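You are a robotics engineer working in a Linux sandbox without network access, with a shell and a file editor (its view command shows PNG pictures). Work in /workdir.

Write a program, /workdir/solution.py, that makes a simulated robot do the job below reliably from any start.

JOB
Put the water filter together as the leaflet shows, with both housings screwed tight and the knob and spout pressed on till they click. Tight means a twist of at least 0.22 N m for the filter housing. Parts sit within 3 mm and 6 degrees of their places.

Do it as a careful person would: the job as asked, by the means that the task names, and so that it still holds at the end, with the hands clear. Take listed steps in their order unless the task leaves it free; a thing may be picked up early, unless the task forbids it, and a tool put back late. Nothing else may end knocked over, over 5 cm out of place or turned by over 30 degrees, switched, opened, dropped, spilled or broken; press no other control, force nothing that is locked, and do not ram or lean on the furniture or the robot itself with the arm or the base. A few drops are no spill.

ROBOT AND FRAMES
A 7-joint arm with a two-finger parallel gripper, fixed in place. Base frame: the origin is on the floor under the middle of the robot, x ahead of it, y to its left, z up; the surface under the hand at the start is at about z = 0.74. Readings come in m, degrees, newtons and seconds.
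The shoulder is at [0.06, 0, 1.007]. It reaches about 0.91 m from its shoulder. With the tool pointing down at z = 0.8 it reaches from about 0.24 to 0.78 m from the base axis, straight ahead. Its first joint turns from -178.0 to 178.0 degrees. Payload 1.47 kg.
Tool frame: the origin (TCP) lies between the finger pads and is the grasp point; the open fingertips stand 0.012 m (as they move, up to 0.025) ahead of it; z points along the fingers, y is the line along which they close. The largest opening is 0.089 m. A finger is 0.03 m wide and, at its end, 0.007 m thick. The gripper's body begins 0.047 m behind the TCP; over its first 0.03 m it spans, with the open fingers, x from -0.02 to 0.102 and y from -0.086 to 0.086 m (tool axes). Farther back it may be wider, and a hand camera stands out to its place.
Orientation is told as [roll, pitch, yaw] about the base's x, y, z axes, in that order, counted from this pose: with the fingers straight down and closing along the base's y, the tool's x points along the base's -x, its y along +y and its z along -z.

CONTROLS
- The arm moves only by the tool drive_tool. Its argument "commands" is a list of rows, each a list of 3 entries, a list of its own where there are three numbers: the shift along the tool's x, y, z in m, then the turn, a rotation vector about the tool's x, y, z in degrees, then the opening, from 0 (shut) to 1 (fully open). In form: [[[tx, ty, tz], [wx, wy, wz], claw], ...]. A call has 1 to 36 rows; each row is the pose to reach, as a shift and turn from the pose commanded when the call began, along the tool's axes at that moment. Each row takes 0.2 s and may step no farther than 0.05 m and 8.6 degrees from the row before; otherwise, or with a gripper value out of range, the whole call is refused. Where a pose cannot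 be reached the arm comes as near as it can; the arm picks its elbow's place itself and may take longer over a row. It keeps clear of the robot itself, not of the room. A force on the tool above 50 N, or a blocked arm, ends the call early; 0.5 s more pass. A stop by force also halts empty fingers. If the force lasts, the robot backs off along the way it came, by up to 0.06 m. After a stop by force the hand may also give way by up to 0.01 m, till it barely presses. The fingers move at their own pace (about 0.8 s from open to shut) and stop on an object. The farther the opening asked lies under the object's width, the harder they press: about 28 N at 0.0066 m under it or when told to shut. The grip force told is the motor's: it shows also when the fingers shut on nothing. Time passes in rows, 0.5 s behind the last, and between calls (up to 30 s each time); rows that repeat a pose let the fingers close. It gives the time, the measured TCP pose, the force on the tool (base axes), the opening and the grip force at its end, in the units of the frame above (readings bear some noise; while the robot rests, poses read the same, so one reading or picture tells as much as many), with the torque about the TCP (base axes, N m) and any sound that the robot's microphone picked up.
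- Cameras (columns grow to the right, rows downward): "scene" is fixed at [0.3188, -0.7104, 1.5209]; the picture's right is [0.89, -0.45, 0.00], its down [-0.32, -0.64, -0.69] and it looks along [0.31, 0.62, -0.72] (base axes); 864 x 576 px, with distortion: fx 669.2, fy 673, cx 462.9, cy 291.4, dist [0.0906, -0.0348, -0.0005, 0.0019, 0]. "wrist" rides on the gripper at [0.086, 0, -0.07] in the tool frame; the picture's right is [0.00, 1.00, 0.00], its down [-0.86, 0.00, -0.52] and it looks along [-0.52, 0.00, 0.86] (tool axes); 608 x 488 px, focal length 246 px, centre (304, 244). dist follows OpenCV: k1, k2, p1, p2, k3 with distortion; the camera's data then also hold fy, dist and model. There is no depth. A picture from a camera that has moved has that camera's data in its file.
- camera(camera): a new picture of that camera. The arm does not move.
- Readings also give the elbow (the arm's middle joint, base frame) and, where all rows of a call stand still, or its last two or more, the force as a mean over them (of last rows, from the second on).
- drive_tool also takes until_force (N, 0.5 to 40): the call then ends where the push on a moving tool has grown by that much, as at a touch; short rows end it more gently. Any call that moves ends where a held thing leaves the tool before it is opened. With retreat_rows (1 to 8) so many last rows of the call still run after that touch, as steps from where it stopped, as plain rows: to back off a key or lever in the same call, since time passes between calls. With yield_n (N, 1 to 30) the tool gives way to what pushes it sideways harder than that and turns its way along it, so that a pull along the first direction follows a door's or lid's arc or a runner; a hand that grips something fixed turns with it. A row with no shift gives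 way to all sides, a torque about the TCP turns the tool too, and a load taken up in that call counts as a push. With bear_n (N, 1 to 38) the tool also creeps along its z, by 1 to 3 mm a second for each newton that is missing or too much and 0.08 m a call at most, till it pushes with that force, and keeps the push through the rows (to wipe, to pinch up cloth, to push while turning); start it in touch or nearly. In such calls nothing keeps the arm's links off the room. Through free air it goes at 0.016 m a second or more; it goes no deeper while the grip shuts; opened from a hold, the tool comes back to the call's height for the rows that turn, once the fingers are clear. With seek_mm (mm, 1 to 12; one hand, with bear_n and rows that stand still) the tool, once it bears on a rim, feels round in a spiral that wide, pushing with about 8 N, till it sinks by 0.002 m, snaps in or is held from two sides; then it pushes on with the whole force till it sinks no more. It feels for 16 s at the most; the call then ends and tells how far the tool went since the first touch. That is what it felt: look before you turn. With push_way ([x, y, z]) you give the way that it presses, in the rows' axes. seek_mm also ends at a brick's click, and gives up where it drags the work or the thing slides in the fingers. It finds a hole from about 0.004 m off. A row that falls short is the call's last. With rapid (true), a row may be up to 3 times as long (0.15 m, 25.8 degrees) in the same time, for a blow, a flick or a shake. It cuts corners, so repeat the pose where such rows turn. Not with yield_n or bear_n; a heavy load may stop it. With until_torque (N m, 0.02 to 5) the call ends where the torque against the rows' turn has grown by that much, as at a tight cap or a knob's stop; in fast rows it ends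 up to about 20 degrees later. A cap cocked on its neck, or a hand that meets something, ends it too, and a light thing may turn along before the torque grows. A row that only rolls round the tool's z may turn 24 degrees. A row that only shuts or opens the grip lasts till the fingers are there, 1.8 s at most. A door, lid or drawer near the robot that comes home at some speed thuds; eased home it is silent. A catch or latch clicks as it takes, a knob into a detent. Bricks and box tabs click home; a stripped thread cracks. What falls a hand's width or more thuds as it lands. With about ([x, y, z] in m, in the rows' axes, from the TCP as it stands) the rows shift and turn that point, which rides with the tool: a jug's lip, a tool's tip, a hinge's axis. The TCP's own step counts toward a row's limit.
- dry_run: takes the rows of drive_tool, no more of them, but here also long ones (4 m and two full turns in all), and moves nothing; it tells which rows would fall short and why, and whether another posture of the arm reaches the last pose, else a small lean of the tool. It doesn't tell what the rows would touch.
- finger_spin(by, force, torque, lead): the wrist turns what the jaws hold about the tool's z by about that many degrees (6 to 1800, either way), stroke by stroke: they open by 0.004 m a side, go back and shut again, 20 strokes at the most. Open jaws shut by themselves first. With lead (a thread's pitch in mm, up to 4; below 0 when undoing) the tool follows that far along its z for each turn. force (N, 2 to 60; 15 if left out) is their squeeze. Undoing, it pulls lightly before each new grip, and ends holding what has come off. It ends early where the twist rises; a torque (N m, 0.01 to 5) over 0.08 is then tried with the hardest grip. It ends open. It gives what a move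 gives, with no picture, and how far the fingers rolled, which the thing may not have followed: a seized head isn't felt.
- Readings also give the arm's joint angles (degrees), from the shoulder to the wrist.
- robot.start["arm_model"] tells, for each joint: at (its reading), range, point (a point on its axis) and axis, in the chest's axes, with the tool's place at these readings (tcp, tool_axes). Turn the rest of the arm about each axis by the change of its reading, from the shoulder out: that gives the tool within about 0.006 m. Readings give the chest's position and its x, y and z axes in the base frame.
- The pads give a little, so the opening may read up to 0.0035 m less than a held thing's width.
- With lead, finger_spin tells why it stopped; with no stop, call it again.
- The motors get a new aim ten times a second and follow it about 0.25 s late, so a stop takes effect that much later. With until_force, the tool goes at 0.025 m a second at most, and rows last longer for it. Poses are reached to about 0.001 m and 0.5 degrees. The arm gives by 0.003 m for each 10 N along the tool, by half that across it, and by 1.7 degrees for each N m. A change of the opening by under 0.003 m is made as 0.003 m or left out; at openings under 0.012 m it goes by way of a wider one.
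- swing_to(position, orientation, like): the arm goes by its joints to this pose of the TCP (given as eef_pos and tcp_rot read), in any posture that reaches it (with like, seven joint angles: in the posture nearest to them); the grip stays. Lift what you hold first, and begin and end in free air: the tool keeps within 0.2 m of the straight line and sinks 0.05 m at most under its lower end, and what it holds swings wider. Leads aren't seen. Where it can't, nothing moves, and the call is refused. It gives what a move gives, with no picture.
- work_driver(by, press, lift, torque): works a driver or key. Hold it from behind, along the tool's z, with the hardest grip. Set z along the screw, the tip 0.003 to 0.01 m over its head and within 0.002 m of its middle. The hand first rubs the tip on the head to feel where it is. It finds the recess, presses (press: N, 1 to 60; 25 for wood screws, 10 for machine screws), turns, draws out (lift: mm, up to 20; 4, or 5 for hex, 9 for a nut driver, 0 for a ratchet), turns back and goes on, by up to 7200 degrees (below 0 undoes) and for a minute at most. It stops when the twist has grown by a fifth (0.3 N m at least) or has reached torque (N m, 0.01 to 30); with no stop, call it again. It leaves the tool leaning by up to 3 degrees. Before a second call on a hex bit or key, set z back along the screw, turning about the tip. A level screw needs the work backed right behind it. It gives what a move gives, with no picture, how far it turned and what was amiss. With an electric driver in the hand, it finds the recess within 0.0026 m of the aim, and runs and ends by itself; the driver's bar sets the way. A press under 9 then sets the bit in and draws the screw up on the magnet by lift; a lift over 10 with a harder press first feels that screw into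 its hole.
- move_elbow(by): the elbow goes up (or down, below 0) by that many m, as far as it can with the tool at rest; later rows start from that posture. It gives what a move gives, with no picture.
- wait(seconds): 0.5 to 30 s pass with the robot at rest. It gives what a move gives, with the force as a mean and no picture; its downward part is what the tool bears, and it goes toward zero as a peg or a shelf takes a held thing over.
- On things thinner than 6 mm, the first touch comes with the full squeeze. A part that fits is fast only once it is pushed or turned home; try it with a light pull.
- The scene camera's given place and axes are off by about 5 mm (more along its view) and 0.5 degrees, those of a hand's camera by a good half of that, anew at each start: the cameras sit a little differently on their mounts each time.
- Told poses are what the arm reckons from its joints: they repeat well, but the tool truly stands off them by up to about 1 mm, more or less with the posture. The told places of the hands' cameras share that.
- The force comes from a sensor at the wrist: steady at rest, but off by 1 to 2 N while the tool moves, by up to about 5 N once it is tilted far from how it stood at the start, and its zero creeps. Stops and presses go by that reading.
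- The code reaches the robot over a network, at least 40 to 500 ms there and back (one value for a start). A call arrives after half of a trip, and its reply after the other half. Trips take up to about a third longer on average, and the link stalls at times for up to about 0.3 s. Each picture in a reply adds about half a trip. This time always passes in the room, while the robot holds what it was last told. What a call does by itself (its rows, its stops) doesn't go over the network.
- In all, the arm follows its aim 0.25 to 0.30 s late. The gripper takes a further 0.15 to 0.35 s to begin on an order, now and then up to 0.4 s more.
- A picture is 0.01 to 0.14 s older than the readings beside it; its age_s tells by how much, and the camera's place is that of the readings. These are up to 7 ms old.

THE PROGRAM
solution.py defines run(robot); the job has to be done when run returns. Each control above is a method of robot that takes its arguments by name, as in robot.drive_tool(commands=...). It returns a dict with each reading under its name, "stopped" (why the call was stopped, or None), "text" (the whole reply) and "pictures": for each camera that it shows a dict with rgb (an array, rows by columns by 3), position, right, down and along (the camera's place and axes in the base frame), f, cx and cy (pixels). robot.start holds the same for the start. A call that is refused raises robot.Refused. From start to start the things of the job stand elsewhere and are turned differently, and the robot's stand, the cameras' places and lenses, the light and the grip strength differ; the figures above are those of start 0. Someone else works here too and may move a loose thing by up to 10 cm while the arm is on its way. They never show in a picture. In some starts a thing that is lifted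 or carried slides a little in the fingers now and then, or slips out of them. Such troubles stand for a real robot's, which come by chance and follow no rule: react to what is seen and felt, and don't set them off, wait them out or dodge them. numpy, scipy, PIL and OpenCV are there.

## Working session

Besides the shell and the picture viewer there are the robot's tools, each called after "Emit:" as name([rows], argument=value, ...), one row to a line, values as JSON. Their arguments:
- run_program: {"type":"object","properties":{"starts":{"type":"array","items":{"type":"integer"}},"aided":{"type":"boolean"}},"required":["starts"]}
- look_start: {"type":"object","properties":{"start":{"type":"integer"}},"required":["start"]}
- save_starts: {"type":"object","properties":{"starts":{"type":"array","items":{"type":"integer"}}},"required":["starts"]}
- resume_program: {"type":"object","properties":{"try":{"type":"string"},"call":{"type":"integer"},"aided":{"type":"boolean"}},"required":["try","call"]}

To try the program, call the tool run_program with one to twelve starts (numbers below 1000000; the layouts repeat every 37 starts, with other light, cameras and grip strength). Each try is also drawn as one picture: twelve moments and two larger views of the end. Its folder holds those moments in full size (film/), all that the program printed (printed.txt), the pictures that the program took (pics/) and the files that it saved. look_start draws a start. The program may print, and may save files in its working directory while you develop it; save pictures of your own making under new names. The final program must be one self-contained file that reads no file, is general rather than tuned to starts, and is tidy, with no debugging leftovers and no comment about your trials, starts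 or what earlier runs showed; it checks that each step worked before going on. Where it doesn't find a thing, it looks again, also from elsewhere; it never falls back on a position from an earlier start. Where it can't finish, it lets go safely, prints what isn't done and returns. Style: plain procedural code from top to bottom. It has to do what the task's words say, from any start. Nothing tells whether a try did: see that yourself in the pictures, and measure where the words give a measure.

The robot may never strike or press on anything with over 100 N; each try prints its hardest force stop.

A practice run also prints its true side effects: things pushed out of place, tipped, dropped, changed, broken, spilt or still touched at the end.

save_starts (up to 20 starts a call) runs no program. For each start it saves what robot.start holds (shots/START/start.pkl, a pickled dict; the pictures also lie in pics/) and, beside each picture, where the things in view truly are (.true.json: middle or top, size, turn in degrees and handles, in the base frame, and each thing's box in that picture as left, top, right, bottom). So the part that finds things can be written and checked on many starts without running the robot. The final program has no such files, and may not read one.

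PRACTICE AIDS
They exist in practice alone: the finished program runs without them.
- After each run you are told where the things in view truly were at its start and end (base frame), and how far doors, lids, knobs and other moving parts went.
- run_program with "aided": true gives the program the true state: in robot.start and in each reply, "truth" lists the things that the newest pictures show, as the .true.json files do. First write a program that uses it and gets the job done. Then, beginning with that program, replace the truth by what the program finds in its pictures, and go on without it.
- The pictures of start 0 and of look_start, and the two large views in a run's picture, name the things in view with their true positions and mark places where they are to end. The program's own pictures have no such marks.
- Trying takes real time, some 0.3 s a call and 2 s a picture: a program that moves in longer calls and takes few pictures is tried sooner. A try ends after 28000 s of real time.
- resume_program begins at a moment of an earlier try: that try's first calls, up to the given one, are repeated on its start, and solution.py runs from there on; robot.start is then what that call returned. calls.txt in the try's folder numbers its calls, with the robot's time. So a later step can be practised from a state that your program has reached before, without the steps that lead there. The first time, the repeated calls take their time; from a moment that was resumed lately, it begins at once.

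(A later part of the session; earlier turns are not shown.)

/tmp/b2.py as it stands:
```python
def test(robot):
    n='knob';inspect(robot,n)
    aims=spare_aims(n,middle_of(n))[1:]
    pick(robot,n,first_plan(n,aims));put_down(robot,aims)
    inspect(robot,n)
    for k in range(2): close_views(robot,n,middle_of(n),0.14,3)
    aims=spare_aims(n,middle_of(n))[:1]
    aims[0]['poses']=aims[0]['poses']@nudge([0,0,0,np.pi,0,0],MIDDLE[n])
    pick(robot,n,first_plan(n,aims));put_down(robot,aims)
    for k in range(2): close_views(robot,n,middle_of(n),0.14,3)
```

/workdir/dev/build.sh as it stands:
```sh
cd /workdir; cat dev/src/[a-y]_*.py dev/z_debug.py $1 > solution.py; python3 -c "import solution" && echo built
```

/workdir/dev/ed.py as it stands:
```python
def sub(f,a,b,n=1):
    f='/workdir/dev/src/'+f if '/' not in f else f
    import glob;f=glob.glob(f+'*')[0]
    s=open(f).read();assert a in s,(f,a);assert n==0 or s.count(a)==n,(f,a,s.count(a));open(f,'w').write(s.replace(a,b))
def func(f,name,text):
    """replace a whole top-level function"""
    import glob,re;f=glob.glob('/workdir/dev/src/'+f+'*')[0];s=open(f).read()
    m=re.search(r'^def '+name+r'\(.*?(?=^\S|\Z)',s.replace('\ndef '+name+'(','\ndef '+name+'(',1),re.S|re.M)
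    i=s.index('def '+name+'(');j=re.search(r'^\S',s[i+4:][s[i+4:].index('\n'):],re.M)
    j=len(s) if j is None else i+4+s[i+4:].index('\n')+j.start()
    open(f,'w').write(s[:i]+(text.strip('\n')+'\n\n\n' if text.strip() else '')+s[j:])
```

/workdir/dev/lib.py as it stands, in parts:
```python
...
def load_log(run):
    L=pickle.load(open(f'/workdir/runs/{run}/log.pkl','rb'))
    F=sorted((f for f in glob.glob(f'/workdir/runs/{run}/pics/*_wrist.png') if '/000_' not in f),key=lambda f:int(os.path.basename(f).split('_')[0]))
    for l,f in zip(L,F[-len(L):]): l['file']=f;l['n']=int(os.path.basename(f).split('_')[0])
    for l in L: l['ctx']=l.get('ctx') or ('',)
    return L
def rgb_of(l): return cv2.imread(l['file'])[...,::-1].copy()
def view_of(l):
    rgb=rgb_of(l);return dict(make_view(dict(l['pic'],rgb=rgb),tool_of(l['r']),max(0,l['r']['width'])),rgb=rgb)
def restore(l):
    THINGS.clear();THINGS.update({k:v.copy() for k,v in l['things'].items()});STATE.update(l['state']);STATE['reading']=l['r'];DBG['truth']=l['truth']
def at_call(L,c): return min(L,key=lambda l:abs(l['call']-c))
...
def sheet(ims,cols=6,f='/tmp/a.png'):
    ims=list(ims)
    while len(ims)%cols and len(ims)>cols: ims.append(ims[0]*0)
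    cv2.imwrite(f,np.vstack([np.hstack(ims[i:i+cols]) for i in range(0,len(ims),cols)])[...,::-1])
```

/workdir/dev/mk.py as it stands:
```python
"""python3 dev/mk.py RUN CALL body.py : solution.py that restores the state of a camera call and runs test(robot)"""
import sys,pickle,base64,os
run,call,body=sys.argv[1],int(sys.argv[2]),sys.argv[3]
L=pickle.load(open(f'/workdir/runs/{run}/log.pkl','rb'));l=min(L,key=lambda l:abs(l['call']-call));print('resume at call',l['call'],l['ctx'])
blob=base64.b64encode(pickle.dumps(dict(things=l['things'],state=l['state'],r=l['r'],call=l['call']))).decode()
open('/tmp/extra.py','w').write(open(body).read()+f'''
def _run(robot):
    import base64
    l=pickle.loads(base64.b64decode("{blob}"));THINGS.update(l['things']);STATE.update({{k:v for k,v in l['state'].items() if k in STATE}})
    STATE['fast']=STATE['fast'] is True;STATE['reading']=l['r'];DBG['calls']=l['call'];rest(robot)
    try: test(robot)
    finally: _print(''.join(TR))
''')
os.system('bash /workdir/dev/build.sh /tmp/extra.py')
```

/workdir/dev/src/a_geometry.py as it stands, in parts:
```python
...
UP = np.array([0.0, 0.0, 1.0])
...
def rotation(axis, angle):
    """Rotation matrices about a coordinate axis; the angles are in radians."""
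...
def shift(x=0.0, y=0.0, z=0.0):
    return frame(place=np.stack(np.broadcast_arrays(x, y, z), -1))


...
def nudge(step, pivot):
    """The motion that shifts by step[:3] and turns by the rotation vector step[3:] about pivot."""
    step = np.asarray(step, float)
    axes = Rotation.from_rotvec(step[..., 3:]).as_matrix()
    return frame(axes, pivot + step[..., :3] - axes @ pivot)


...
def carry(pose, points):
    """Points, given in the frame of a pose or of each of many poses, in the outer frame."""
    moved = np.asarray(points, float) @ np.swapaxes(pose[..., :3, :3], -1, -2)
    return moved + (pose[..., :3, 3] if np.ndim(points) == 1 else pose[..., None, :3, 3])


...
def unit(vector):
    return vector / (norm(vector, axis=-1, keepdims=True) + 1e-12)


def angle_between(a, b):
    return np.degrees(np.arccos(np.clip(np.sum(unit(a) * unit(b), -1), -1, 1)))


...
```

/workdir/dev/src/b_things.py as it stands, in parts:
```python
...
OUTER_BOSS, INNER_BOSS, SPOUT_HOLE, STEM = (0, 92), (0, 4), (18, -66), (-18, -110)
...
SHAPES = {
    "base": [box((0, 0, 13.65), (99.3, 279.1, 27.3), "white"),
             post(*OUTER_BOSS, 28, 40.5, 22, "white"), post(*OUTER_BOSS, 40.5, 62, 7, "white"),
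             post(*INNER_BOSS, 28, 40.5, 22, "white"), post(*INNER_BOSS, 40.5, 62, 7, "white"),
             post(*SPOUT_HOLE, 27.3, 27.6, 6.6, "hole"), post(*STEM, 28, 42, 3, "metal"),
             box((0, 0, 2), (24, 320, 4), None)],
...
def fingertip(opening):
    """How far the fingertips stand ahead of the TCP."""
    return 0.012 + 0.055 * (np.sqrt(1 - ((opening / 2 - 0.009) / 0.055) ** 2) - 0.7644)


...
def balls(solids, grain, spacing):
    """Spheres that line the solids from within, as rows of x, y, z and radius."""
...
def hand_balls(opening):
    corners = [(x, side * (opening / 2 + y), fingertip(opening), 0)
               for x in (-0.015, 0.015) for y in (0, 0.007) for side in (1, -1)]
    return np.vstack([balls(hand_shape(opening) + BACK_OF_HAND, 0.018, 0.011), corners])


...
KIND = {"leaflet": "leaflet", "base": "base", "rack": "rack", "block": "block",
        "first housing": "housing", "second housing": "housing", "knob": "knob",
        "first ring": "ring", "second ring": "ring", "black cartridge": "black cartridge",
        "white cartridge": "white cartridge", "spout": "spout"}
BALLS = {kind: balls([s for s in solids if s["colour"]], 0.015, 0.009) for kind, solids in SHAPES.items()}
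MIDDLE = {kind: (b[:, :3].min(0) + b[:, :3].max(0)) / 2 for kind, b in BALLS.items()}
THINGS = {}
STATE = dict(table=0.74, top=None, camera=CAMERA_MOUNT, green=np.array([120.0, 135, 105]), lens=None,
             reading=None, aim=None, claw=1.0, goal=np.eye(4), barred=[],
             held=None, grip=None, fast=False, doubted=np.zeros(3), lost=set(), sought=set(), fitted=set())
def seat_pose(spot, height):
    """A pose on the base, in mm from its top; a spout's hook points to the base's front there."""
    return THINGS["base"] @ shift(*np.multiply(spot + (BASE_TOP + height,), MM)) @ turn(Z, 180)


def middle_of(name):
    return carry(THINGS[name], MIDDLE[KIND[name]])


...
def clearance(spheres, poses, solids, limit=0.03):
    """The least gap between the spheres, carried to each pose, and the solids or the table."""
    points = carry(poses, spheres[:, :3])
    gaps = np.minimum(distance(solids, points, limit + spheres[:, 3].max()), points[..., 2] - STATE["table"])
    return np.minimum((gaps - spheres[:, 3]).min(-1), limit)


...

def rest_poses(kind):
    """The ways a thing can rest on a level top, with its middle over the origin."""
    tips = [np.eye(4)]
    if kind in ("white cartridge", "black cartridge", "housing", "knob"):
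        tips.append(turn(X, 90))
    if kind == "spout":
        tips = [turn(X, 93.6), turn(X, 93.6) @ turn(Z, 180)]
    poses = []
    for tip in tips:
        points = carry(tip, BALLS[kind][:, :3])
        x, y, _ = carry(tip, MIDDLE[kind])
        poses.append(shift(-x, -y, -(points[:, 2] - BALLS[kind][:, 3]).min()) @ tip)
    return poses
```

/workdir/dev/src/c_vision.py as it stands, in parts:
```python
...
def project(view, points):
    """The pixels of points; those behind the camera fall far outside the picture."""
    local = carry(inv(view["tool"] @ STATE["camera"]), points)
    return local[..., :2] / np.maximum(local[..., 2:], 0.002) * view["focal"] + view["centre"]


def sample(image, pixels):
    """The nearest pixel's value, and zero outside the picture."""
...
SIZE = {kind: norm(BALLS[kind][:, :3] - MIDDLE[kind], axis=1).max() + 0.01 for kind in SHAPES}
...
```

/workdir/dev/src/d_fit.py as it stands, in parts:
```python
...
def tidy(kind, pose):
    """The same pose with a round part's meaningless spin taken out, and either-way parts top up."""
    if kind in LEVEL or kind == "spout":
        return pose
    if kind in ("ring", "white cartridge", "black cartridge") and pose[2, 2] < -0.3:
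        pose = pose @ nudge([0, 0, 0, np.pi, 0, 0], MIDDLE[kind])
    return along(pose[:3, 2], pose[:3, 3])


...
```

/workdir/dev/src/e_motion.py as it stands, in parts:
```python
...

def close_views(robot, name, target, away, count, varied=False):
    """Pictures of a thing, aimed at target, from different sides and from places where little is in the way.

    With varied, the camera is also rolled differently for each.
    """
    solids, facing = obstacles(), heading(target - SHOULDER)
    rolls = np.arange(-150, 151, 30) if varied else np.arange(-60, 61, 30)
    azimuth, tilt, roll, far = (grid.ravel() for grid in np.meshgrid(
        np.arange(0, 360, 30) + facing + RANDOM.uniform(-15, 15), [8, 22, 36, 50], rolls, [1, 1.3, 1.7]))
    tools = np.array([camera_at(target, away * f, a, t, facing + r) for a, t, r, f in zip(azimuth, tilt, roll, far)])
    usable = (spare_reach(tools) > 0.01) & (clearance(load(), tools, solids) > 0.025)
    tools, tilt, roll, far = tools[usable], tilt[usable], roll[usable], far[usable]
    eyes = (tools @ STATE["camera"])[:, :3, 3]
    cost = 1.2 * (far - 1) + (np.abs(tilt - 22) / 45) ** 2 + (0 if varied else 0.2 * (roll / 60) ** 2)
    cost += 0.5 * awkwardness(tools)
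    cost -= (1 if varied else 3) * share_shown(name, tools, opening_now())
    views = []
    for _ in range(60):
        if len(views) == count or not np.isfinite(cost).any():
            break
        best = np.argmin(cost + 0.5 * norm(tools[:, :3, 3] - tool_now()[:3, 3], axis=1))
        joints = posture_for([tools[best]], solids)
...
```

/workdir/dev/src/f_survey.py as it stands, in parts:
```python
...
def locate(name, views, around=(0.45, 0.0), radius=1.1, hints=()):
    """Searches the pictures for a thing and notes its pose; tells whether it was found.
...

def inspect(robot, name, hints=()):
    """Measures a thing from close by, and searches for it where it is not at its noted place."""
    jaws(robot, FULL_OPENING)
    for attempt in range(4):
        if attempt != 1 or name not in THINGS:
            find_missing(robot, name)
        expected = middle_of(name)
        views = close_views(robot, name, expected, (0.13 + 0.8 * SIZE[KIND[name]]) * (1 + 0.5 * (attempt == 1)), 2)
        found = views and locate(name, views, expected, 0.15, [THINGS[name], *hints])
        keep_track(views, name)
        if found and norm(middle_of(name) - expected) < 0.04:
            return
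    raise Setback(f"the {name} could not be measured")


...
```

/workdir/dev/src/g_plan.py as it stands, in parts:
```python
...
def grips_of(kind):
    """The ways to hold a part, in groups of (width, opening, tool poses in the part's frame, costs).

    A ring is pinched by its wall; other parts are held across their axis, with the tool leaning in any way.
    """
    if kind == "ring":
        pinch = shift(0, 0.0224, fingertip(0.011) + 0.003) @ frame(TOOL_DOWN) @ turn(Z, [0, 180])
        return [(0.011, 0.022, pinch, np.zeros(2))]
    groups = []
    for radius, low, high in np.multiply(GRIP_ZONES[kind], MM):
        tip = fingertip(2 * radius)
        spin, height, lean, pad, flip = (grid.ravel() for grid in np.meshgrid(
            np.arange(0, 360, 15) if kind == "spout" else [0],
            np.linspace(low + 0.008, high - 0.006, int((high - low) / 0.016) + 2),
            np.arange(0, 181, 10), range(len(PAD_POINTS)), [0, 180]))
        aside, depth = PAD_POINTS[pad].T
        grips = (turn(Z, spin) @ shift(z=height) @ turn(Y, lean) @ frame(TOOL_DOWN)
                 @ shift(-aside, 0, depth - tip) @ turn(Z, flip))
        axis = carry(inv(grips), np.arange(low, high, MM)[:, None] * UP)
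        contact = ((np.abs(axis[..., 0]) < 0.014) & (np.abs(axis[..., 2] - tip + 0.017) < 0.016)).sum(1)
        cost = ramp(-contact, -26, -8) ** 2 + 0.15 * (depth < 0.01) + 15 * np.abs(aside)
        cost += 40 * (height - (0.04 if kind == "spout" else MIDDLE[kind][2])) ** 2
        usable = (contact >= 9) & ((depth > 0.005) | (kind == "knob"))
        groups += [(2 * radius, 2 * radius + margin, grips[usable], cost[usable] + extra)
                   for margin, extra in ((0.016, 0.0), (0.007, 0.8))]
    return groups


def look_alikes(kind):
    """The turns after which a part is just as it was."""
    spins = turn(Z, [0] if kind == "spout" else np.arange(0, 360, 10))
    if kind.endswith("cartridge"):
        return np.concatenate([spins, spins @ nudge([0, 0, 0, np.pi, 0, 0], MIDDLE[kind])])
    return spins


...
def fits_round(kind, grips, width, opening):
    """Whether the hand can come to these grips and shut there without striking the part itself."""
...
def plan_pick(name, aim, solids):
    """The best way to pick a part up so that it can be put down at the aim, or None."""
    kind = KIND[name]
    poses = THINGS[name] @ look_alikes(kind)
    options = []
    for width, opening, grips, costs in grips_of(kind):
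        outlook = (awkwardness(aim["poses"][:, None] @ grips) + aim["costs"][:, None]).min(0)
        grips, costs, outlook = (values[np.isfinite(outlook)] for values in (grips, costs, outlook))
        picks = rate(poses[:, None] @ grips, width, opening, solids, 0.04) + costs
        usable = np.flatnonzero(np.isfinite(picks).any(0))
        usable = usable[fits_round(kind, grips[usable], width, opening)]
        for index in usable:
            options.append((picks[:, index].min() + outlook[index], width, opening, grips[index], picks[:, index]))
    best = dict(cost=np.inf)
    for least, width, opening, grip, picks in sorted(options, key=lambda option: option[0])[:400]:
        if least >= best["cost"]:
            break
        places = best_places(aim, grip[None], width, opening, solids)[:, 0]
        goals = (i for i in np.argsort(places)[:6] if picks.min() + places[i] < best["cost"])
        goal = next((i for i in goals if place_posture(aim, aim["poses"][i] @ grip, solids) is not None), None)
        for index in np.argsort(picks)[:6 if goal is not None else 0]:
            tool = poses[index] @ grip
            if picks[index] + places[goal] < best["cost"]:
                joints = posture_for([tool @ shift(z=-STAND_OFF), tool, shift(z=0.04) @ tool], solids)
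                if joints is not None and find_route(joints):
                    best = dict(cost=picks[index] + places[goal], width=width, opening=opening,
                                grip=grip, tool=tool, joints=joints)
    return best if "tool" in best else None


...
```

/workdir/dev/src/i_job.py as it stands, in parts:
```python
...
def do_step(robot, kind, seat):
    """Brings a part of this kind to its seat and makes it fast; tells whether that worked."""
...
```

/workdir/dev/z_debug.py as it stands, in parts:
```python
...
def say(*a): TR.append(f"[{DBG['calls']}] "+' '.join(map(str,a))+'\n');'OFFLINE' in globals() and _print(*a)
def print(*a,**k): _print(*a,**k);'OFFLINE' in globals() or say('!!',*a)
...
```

```bash
cd /workdir && cat > /tmp/t27.py <<'EOF'
exec(open('/workdir/dev/lib.py').read())
L=load_log('024_start11');l=at_call(L,343);restore(l);STATE['barred']=[];n='knob'
r=rest_poses(n);print(r[1][:3,3],MIDDLE[n])
up=shift(0.5,-0.2,0.74)@r[0];ly=shift(0.5,-0.2,0.74)@r[1];ov=up@nudge([0,0,0,np.pi,0,0],MIDDLE[n])
w,o,G,C=grips_of(n)[0];sp=np.vstack([hand_balls(o),hand_balls(w)])
for g,c in zip(G,C):
    lean=angle_between(g[:3,2],-UP)
    if 25<lean<65 or 115<lean<155:
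        v=[clearance(sp,P@look_alikes(n)@g,[]).max()*1e3 for P in (up,ly,ov)]
        if sorted(v)[1]>-1.5: print(round(lean),np.round(carry(g,[0,0,fingertip(w)])*1e3,1),round(c,2),np.round(v,1),fits_round(n,g[None],w,o))
EOF
python3 /tmp/t27.py
```

```text
[0.   0.01 0.01] [0.   0.   0.01]
60 [-3.   0.  13.8] 0.85 [  -0.1   -1.4 -144.2] [ True]
```

```bash
cd /workdir && cat > /tmp/t28.py <<'EOF'
exec(open('/workdir/dev/lib.py').read())
for k in SHAPES: print(k,[np.round(p[:3,3]*1e3,2).tolist() for p in rest_poses(k)],len(BALLS[k]),np.round(MIDDLE[k]*1e3,1))
EOF
python3 /tmp/t28.py; cat > /tmp/e4.py <<'EOF'
exec(open('/workdir/dev/ed.py').read())
sub('b_','''    poses = []
    for tip in tips:
        points = carry(tip, BALLS[kind][:, :3])
        x, y, _ = carry(tip, MIDDLE[kind])
        poses.append(shift(-x, -y, -(points[:, 2] - BALLS[kind][:, 3]).min()) @ tip)
    return poses
''','''    poses, spheres = [], balls([solid for solid in SHAPES[kind] if solid["colour"]], 0.002, 0.005)
    for tip in tips:
        x, y, _ = carry(tip, MIDDLE[kind])
        poses.append(shift(-x, -y, (spheres[:, 3] - carry(tip, spheres[:, :3])[:, 2]).max()) @ tip)
    return poses
''')
sub('g_','''np.linspace(low + 0.008, high - 0.006, int((high - low) / 0.016) + 2)''','''np.linspace(low + 0.008 - 0.004 * (kind == "knob"), high - 0.006, int((high - low) / 0.016) + 2)''')
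EOF
python3 /tmp/e4.py; python3 /tmp/t28.py; python3 /tmp/t27.py; python3 /tmp/t26.py
```

```text
base [[0.0, 0.0, 0.0]] 71 [ 0.   0.  34.3]
leaflet [[-75.0, 0.0, -0.19]] 1632 [ 75.   0. 129.]
rack [[0.0, 0.0, 0.0]] 220 [0.  0.  4.9]
block [[0.0, 0.0, 0.0]] 4 [ 0.  0. 12.]
ring [[-0.18, 0.0, 0.0]] 19 [0.2 0.  2. ]
white cartridge [[0.0, 0.0, -0.0], [0.0, 47.5, 19.0]] 72 [ 0.   0.  47.5]
black cartridge [[0.0, 0.0, -0.0], [0.0, 47.5, 19.0]] 72 [ 0.   0.  47.5]
housing [[-0.18, 0.0, -0.0], [-0.18, 63.38, 27.91]] 273 [ 0.2  0.  63.4]
knob [[0.0, -0.0, 0.0], [0.0, 10.0, 10.0]] 2 [ 0.  0. 10.]
spout [[-25.75, 78.22, 15.6], [25.75, 78.18, 15.6]] 26 [25.8  0.3 78.4]
base [[0.0, 0.0, 0.0]] 71 [ 0.   0.  34.3]
leaflet [[-75.0, 0.0, -0.19]] 1632 [ 75.   0. 129.]
rack [[0.0, 0.0, 0.0]] 220 [0.  0.  4.9]
block [[0.0, 0.0, 0.0]] 4 [ 0.  0. 12.]
ring [[-0.18, 0.0, 0.0]] 19 [0.2 0.  2. ]
white cartridge [[0.0, 0.0, -0.0], [0.0, 47.5, 18.83]] 72 [ 0.   0.  47.5]
black cartridge [[0.0, 0.0, -0.0], [0.0, 47.5, 18.83]] 72 [ 0.   0.  47.5]
housing [[-0.18, 0.0, -0.0], [-0.18, 63.38, 27.97]] 273 [ 0.2  0.  63.4]
knob [[0.0, -0.0, -0.0], [0.0, 10.0, 14.84]] 2 [ 0.  0. 10.]
spout [[-25.75, 78.22, 16.23], [25.75, 78.18, 16.23]] 26 [25.8  0.3 78.4]
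[0.     0.01   0.0148] [0.   0.   0.01]
120 [-6.1  0.   7.5] 0.4 [-142.9    0.5   -1.3] [ True]
120 [-3.   0.   5.8] 0.94 [-144.7    3.5    0.4] [ True]
130 [-5.4  0.   8.5] 0.6 [-161.5   -1.    -0.8] [ True]
150 [-1.7  0.  12.8] 0.67 [-194.7   -0.7   -1.1] [ True]
30 [-1.7  0.  12.5] 1.04 [   4.1   -0.7 -200. ] [ True]
40 [-2.2  0.  12.8] 1.04 [   2.3    0.3 -182.4] [ True]
50 [-5.4  0.  11. ] 0.52 [  -1.3   -1.  -161. ] [ True]
50 [-2.7  0.  13.3] 0.94 [   0.9    1.7 -163.3] [ True]
60 [-3.   0.  13.8] 0.85 [  -0.1    3.5 -144.2] [ True]
lying (0.45, -0.15)  | 2.2/80 2.9/60 0.3/90 | 2.2/80 3.1/60 0.4/90 | 2.2/80 3.3/70 0.4/90 | 2.2/80 -- 0.3/90 | 2.2/80 2.7/30 0.2/90 | 2.6/80 3.9/60 0.2/90 | 2.6/80 3.9/60 0.2/90 | 2.2/80 2.7/30 0.2/90
lying (0.6, -0.5)  | -- -- 0.8/90 | -- -- 0.7/100 | -- -- 0.9/90 | 2.7/80 3.9/70 0.6/90 | 2.5/80 2.7/30 0.6/80 | 2.3/80 2.7/30 0.4/80 | 2.5/80 2.7/30 0.6/80 | 2.6/80 3.8/70 0.6/90
lying (0.47, 0.25)  | 2.2/80 2.7/30 0.2/90 | 2.2/80 2.8/60 0.3/90 | 2.2/80 3.0/60 0.4/90 | 2.3/80 3.1/60 0.4/90 | 2.2/80 2.9/60 0.3/90 | 2.2/80 2.7/30 0.2/90 | 2.3/80 3.0/60 0.2/90 | 2.3/80 3.2/70 0.2/90
over (0.45, -0.15)  | -- -- 2.8/120
over (0.6, -0.5)  | -- -- 2.8/120
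over (0.47, 0.25)  | -- -- 2.8/120
```

```bash
cd /workdir && python3 dev/mk.py 024_start11 345 /tmp/b2.py
```

```text
built
resume at call 343 ('inspect', 'knob')
```

Emit:
resume_program(try="runs/024_start11", call=343, aided=true)

```text
start 11: the program ran to its end; ended at 874 s after 156 calls; force stops 0; side effects: none; picture: runs/027_start11/film.png
truly, at the start (base frame, m): sealing ring middle [0.54, -0.295, 0.754], turned -90.0 degrees; white filter cartridge middle [0.543, 0.145, 0.787], turned 6.0 degrees; sealing ring middle [0.54, -0.385, 0.754], turned -90.0 degrees; black filter cartridge middle [0.524, 0.207, 0.787], turned -166.0 degrees; filter housing middle [0.522, 0.312, 0.768], turned 104.0 degrees; filter housing middle [0.676, 0.177, 0.768], turned 167.0 degrees; spout middle [0.469, -0.031, 0.751], turned 74.0 degrees; tap knob middle [0.568, -0.458, 0.751], turned -93.0 degrees
truly, at the end (base frame, m): 
[353] inspect 1s knob at [ 0.5675 -0.4581  0.7508] tilt 0.0 err [-0.5 -0.1  0.8] true tilt 0 yaw -93.0
[353] plan knob seat=False 1s cost 2.28 w 0.030/0.046 lean 30 tcp [10.5649  0.     33.7989] tilt 30 yz -0.00 xz -0.50 spare 0.044
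[362] picked met 0.65 w 0.0292 dz -0.2
[364] hold met 0.54/0.61 w 0.0292 d [-2.2  0.   3.  -0.   0.   0. ]  err [-0.5 -0.7  1.4] true tilt 0 yaw -93.0
[364] place seat=False 0s tilt 60 yz 0.00 xz 0.87 spare 0.330
[391] hold met 0.67/0.70 w 0.0292 d [-0.3  0.  -0.4 -0.   0.   0. ]  err [-1.6  0.1  0.5] true tilt 90 yaw 30.0
[395]     drive_tool stopped in row 20: dF was ask  z=0.7662 F=[1.5, -1.1, -0.9] w=0.0292
[395] lowered True [ 0.2 -0.4  0.1] F [1.5, -1.1, -0.9]
[407] inspect 1s knob at [ 0.3539 -0.4552  0.7557] tilt 90.0 err [-0.6 -0.4  1.7] true tilt 90 yaw 30.0
[430] plan knob seat=False 1s cost 3.23 w 0.030/0.046 lean 110 tcp [19.8555  0.     -3.2268] tilt 20 yz -0.00 xz -0.34 spare 0.078
[441] picked met 0.67 w 0.0289 dz -0.2
[443] hold met 0.64/0.67 w 0.0289 d [-1.3  0.   0.9  0.   0.   0. ]  err [ 1.1 -0.4  1. ] true tilt 90 yaw 30.0
[443] place seat=False 0s tilt 70 yz -0.00 xz 0.94 spare 0.323
[465] hold met 0.62/0.67 w 0.0289 d [-2.9  0.   2.7  0.   0.   0. ]  err [-0.4 -0.1  1.8] true tilt 179 yaw 45.0
[469]     drive_tool stopped in row 18: dF was ask  z=0.7665 F=[1.8, -0.6, -0.7] w=0.0289
[469] lowered True [-0.6  0.1  2.5] F [1.8, -0.6, -0.7]

cpu 6 pics 22
```

```bash
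cd /workdir && cat > /tmp/t25.py <<'EOF'
exec(open('/workdir/dev/lib.py').read())
ims=[]
L=load_log('027_start11')
for l in L:
    if l['call']>400 and l['ctx'][0]!='check_hold':
        restore(l);v=view_of(l)
        t=[t for t in l['truth'] if 'knob' in t['name']]
        if not t: continue
        c=project(v,np.array(t[0]['centre']));h=36;s=120/h
        ims.append(cv2.warpAffine(v['rgb'],np.array([[s,0,120-s*c[0]],[0,s,120-s*c[1]]]),(240,240),flags=cv2.INTER_CUBIC));print(l['call'],t[0]['tilt'],end='; ')
sheet(ims,5)
EOF
python3 /tmp/t25.py
```

```text
403 90; 407 90; 410 90; 414 90; 419 90; 422 90; 426 90; 430 90; 437 90; 
```

View /tmp/a.png

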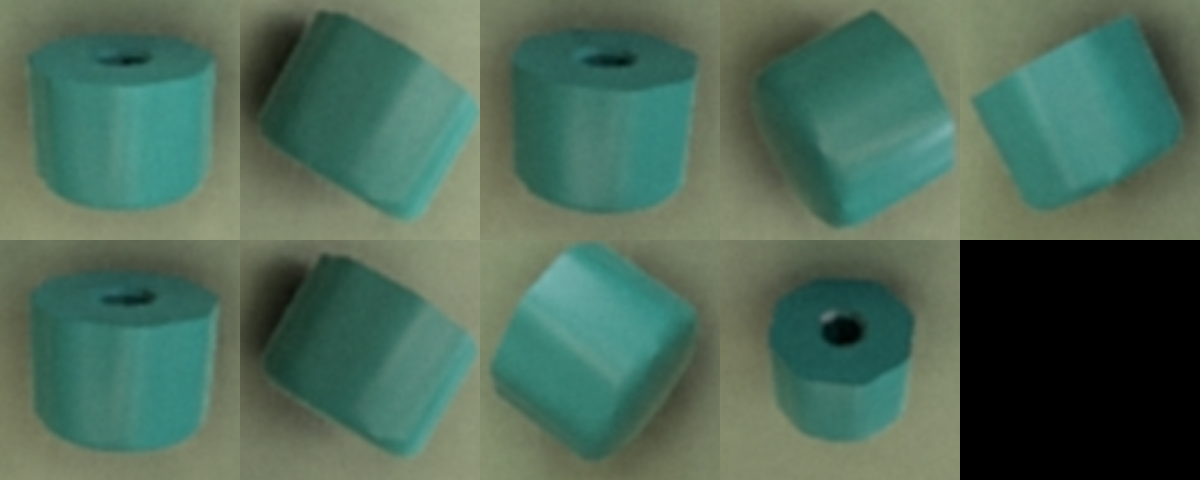

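```bash
cd /workdir && cat > /tmp/t29.py <<'EOF'
exec(open('/workdir/dev/lib.py').read())
L=load_log('027_start11')
sheet([cv2.resize(rgb_of(l),(400,321)) for l in L[-8:]],4)
for l in L[-8:]: print(l['call'],l['r']['eef_pos'],[(t['name'],t['centre']) for t in l['truth']])
print(l['things']['knob'])
EOF
python3 /tmp/t29.py
```

```text
443 [0.3623, -0.4675, 0.8147] [('sealing ring', [0.59, 0.042, 0.77]), ('white filter cartridge', [0.59, 0.042, 0.83]), ('sealing ring', [0.59, -0.045, 0.77]), ('black filter cartridge', [0.59, -0.046, 0.83]), ('filter housing', [0.59, -0.046, 0.839]), ('filter housing', [0.59, 0.042, 0.839]), ('spout', [0.469, -0.031, 0.751]), ('tap knob', [0.354, -0.455, 0.794])]
465 [0.3369, -0.441, 0.807] [('white filter cartridge', [0.59, 0.042, 0.83]), ('black filter cartridge', [0.59, -0.046, 0.83]), ('filter housing', [0.59, -0.046, 0.839]), ('filter housing', [0.59, 0.042, 0.839]), ('tap knob', [0.347, -0.458, 0.791])]
477 [0.3233, -0.431, 0.8189] []
481 [0.3128, -0.4165, 0.8047] []
486 [0.3388, -0.418, 0.8153] []
490 [0.3349, -0.4243, 0.819] []
494 [0.328, -0.4087, 0.8058] []
499 [0.3144, -0.431, 0.815] []
[[-0.5032  0.8642  0.0016  0.3456]
 [ 0.8642  0.5032 -0.0051 -0.4578]
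 [-0.0052 -0.0012 -1.      0.7634]
 [ 0.      0.      0.      1.    ]]
```

View /tmp/a.png

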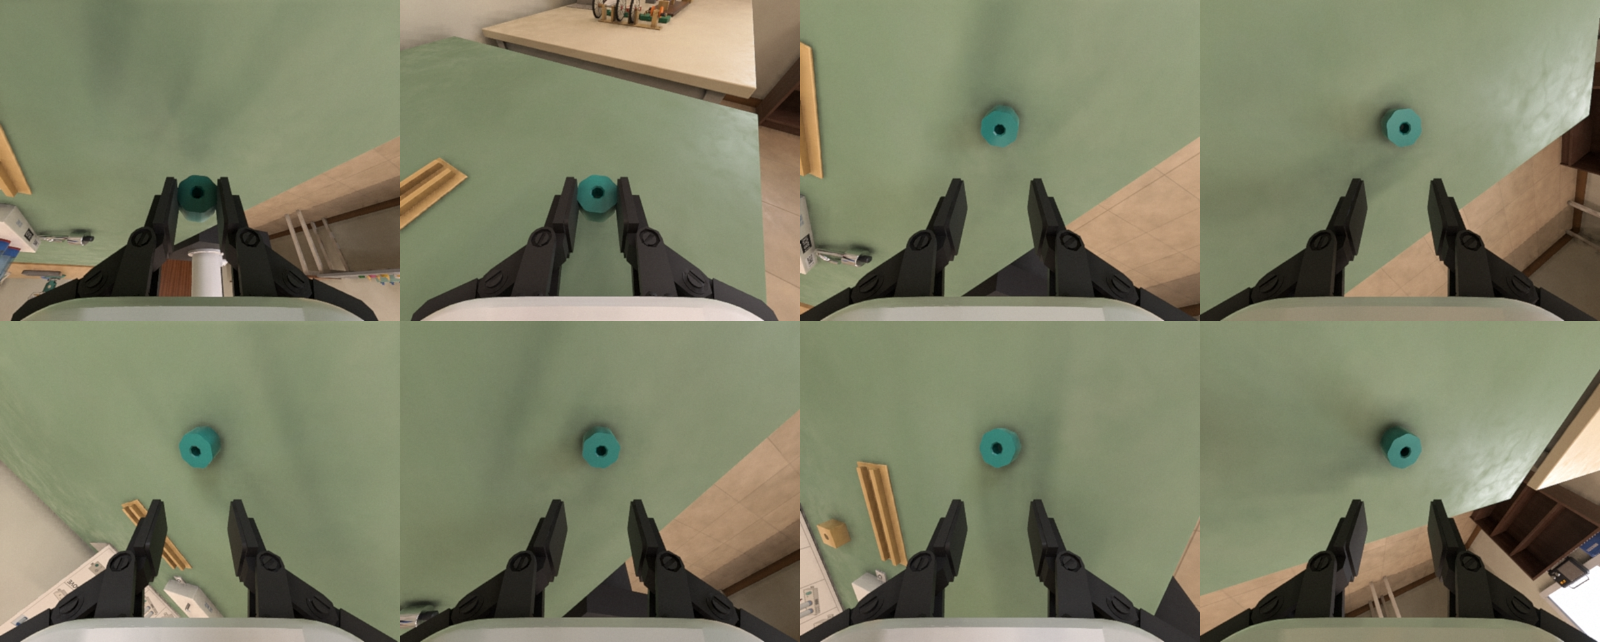

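```bash
cd /workdir && cat > /tmp/e5.py <<'EOF'
exec(open('/workdir/dev/ed.py').read())
sub('f_','''def inspect(robot''','''def settle_knob(views):
    """Notes the knob with its foot at the end that has the hole; tells whether the pictures show which that is."""
    ways, vote = [THINGS["knob"], THINGS["knob"] @ end_over_end("knob")], 0.0
    spokes = rotation(Z, np.arange(12) * np.pi / 6) @ [1, 0, 0]
    for view in views:
        for sign, pose in zip((1, -1), ways):
            facing = unit(pose[:3, 3] - (view["tool"] @ STATE["camera"])[:3, 3]) @ pose[:3, 2]
            middle, rim = (sample(view["image"][..., 1], project(view, carry(pose, spokes * np.array(radii)[:, None])))
                           for radii in ([0.001, 0.003] * 6, [0.009] * 12))
            if facing > 0.25:
                vote += sign * facing * np.sign(0.6 * np.percentile(rim, 25) - middle.min())
    THINGS["knob"] = ways[int(vote < 0)]
    return abs(vote) > 0.3


def inspect(robot''')
sub('f_','''        views = close_views(robot, name, expected, (0.13 + 0.8 * SIZE[KIND[name]]) * (1 + 0.5 * (attempt == 1)), 2)
''','''        away = (0.13 + 0.8 * SIZE[KIND[name]]) * (1 + 0.5 * (attempt == 1))
        views = close_views(robot, name, expected, away, 2 + (attempt > 0))
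''')
sub('f_','''< 0.04:
            return''','''< 0.04 and (name != "knob" or settle_knob(views)):
            return''')
sub('b_','''def rest_poses(kind):''','''def end_over_end(kind):
    return nudge([0, 0, 0, np.pi, 0, 0], MIDDLE[kind])


def rest_poses(kind):''')
sub('d_','pose @ nudge([0, 0, 0, np.pi, 0, 0], MIDDLE[kind])','pose @ end_over_end(kind)')
sub('g_','spins @ nudge([0, 0, 0, np.pi, 0, 0], MIDDLE[kind])','spins @ end_over_end(kind)')
sub('d_','''    kind = KIND[name]
    middle = carry(pose, MIDDLE[kind])
    for rest in rest_poses(kind):
        yaw''','''    kind = KIND[name]
    middle, rests = carry(pose, MIDDLE[kind]), rest_poses(kind)
    for rest in rests + [rests[0] @ end_over_end(kind)] * (kind == "knob"):
        yaw''')
EOF
python3 /tmp/e5.py; cat > /tmp/t30.py <<'EOF'
exec(open('/workdir/dev/lib.py').read())
for run in sorted(os.listdir('runs')):
    if run[:3] not in('019','024','027'): continue
    L=load_log(run);K=[l for l in L if l['ctx'][:2]==('inspect','knob') or run[:3]=='027' and l['ctx'][0]=='']
    s=''
    for a,b in zip(K[::2],K[1::2]):
        if b['call']-a['call']>12: continue
        restore(b);STATE.setdefault('sought',set());V=[view_of(a),view_of(b)]
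        f=locate('knob',V,middle_of('knob'),0.15,[THINGS['knob']]);ok=settle_knob(V)
        P=THINGS['knob'];s+=f" [{b['call']}] {f} {ok} z={np.round(P[:3,2],1).tolist()} h={middle_of('knob')[2]:.4f}"
    print(run,s)
EOF
python3 /tmp/t30.py
```

```text
019_start0  [352] True True z=[-0.0, 0.0, 1.0] h=0.7502 [393] True True z=[-0.0, -0.0, 1.0] h=0.7782 [421] True True z=[0.0, -0.0, 1.0] h=0.7782
019_start1  [421] True True z=[-0.0, 0.0, 1.0] h=0.7497 [454] True True z=[-0.0, -0.0, 1.0] h=0.7777 [477] True True z=[-0.0, 0.0, 1.0] h=0.7777
019_start18  [424] True True z=[-0.0, 0.0, 1.0] h=0.7511 [469] True True z=[-0.0, -0.0, 1.0] h=0.7791 [497] True True z=[0.0, 0.0, 1.0] h=0.7791
019_start2  [352] True True z=[0.0, -0.0, 1.0] h=0.7500 [381] True True z=[-0.0, -0.0, 1.0] h=0.7780 [407] True True z=[-0.0, -0.0, 1.0] h=0.7780
019_start21  [372] True True z=[0.0, 0.0, 1.0] h=0.7501 [402] True True z=[-0.0, -0.0, 1.0] h=0.7781 [428] True True z=[-0.0, 0.0, 1.0] h=0.7781
019_start3 
024_start10  [372] True True z=[-0.0, 0.0, 1.0] h=0.7494 [409] True True z=[-0.0, 0.0, 1.0] h=0.7774 [434] True True z=[-0.0, -0.0, 1.0] h=0.7774
024_start11  [343] True True z=[0.0, 0.0, 1.0] h=0.7508 [386] True True z=[0.0, 0.0, 1.0] h=0.7788 [408] True True z=[0.0, 0.0, 1.0] h=0.7788
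024_start12 
024_start13  [342] True True z=[-0.0, 0.0, 1.0] h=0.7506 [370] True True z=[0.0, 0.0, 1.0] h=0.7787 [391] True True z=[0.0, -0.0, 1.0] h=0.7786
024_start4  [350] True True z=[-0.0, 0.0, 1.0] h=0.7495 [359] True True z=[-0.0, 0.0, 1.0] h=0.7495 [389] True True z=[0.0, -0.0, 1.0] h=0.7776 [416] True True z=[-0.0, -0.0, 1.0] h=0.7775
024_start7  [385] True True z=[0.0, 0.0, 1.0] h=0.7501 [420] True True z=[0.0, 0.0, 1.0] h=0.7781 [448] True True z=[0.0, 0.0, 1.0] h=0.7781
024_start8 
024_start9  [383] True True z=[-0.0, -0.0, 1.0] h=0.7497 [413] True True z=[0.0, -0.0, 1.0] h=0.7777 [438] True True z=[-0.0, -0.0, 1.0] h=0.7777
027_start11  [353] True True z=[0.0, 0.0, 1.0] h=0.7508 [407] True False z=[-0.5, 0.9, -0.0] h=0.7557 [414] True True z=[-0.5, 0.9, -0.0] h=0.7557 [422] True False z=[-0.5, 0.9, -0.0] h=0.7557 [430] True False z=[-0.5, 0.9, 0.0] h=0.7557 [481] True True z=[-0.0, 0.0, -1.0] h=0.7529 [490] True True z=[0.0, -0.0, -1.0] h=0.7508 [499] True True z=[0.0, 0.0, -1.0] h=0.7508
```

```bash
cd /workdir && cat > /tmp/e6.py <<'EOF'
exec(open('/workdir/dev/ed.py').read())
sub('f_','''(1 + 0.5 * (attempt == 1))
        views = close_views(robot, name, expected, away, 2 + (attempt > 0))
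''','''(1.5 if name in STATE["lost"] else 1)
        views = close_views(robot, name, expected, away, 2 + (attempt > 0), slant=36 if attempt else 22)
''')
sub('e_','def close_views(robot, name, target, away, count, varied=False):','def close_views(robot, name, target, away, count, slant=22, varied=False):')
sub('e_','(np.abs(tilt - 22) / 45) ** 2','((tilt - slant) / 45) ** 2')
sub('e_','''    With varied, the camera is also rolled differently for each.''','''    slant is the angle off the vertical that is liked best. With varied, the camera is rolled differently for each.''')
EOF
python3 /tmp/e6.py; cat > /tmp/b3.py <<'EOF'
def test(robot):
    STATE['sought']=set()
    say(do_step(robot,'knob',seat_pose(STEM,0)))
EOF
python3 dev/mk.py 027_start11 499 /tmp/b3.py; tail -3 runs/027_start11/calls.txt
```

```text
built
resume at call 499 None
497 873.0 s swing_to
498 874.0 s wait
499 874.1 s camera
```

Emit:
resume_program(try="runs/027_start11", call=499, aided=true)

```text
start 11: the program ran to its end; ended at 1126 s after 210 calls; force stops 0; side effects: none; picture: runs/028_start11/film.png
truly, at the start (base frame, m): sealing ring middle [0.54, -0.295, 0.754], turned -90.0 degrees; white filter cartridge middle [0.543, 0.145, 0.787], turned 6.0 degrees; sealing ring middle [0.54, -0.385, 0.754], turned -90.0 degrees; black filter cartridge middle [0.524, 0.207, 0.787], turned -166.0 degrees; filter housing middle [0.522, 0.312, 0.768], turned 104.0 degrees; filter housing middle [0.676, 0.177, 0.768], turned 167.0 degrees; spout middle [0.469, -0.031, 0.751], turned 74.0 degrees; tap knob middle [0.568, -0.458, 0.751], turned -93.0 degrees
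truly, at the end (base frame, m): sealing ring middle [0.59, -0.045, 0.77], turned -95.0 degrees; black filter cartridge middle [0.59, -0.046, 0.83], turned -171.0 degrees; filter housing middle [0.59, -0.046, 0.839], turned -106.0 degrees; filter housing middle [0.59, 0.042, 0.839], turned 153.0 degrees; spout middle [0.469, -0.031, 0.751], turned 74.0 degrees; tap knob middle [0.572, -0.16, 0.779], turned -90.0 degrees; leaflet middle [0.908, -0.106, 0.873], turned -90.0 degrees
[509] inspect 1s knob at [ 0.3455 -0.4581  0.7508] tilt 180.0 
[509] plan knob seat=True 0s None
[509] plan knob seat=False 0s None
[509] plan knob seat=False 1s cost 2.71 w 0.030/0.046 lean 120 tcp [ 10.7678   0.     -12.6091] tilt 60 yz -0.00 xz 0.87 spare 0.319
[519] picked met 0.62 w 0.0289 dz -1.1
[521] hold met 0.65/0.65 w 0.0289 d [-0.2  0.1  0.   0.   0.   0. ]  err [-1.  -0.1 -0.7] true tilt 180 yaw 46.0
[521] place seat=False 0s tilt 30 yz -0.00 xz -0.50 spare 0.073
[565] hold met 0.80/0.80 w 0.0284 d [-0.6  0.   0.5  0.   0.   0. ]  err [-0.1 -0.4  0.4] true tilt 90 yaw 105.0
[569]     drive_tool stopped in row 17: dF was ask  z=0.7692 F=[0.1, -0.4, 1.3] w=0.0284
[569] lowered True [-0.3  0.2  3.7] F [0.1, -0.4, 1.3]
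[603] inspect 2s knob at [0.4869 0.2674 0.7557] tilt 90.0 err [-0.   0.1  1.7] true tilt 90 yaw 107.0
[603] plan knob seat=True 1s cost 2.27 w 0.030/0.046 lean 80 tcp [20.8087  0.     19.1691] tilt 10 yz 0.00 xz -0.17 spare 0.268
[613] picked met 0.68 w 0.0289 dz 0.4
[615] hold met 0.68/0.68 w 0.0289 d [-0.8  0.   0.7 -0.  -0.  -0. ]  err [-0.8  0.1  1.4] true tilt 90 yaw 106.0
[615] place seat=True 0s tilt 80 yz -0.00 xz 0.99 spare 0.322
[651] hold met 0.60/0.60 w 0.0289 d [-0.8  0.   0.5 -0.  -0.  -0. ]  err [-0.6 -0.8  0.9] true tilt 1 yaw -90.0
[654]     drive_tool stopped in row 17: dF was ask  z=0.7993 F=[-1.1, -2.4, 0.2] w=0.0289
[658]     drive_tool stopped in row 4: dF was aske  z=0.8005 F=[-2.1, 0.0, 1.1] w=0.0289
[662]     drive_tool stopped in row 5: dF was aske  z=0.8013 F=[-1.6, 0.1, 1.6] w=0.0289
[666]     drive_tool stopped in row 7: dF was aske  z=0.7997 F=[-1.9, -1.4, 2.1] w=0.0289
[670]     drive_tool stopped in row 7: dF was aske  z=0.7972 F=[-1.3, -0.3, 1.0] w=0.0289
[674]     drive_tool stopped in row 11: dF was ask  z=0.7899 F=[-1.4, 0.0, 1.8] w=0.0289
[674] lowered True [-0.2 -1.2 -0. ] F [-1.4, 0.0, 1.8]
[686] inspect 1s knob at [ 0.572  -0.1602  0.7788] tilt 0.0 err [ 0.  -0.2 -1.2] true tilt 0 yaw -90.0
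[686]   is_at True [0.5 0.1 0.1] 
[692]     drive_tool stopped in row 11: dF was ask  z=0.8158 F=[0.4, -0.3, 0.7] w=0.0
[698]     drive_tool  {'heard': 'snap'} z=0.8146 F=[0.6, -0.7, 26.7] w=0.0
[701] press True [(24, [-0.0, -0.0, 24.0]), (28, [1.0, -1.0, 27.0]), (10, [1.0, 0.0, 13.0]), (2, [2.0, -1.0, 4.0])]
[709] inspect 1s knob at [ 0.572  -0.16    0.7788] tilt 0.0 err [-0.   0.   0.8] true tilt 0 yaw -90.0
[709]   is_at True [0.3 0.1 0.1] 
[709] ===== knob True t=1126
[709] True

cpu 7 pics 20
```

```bash
cd /workdir && bash dev/build.sh
```

```text
built
```

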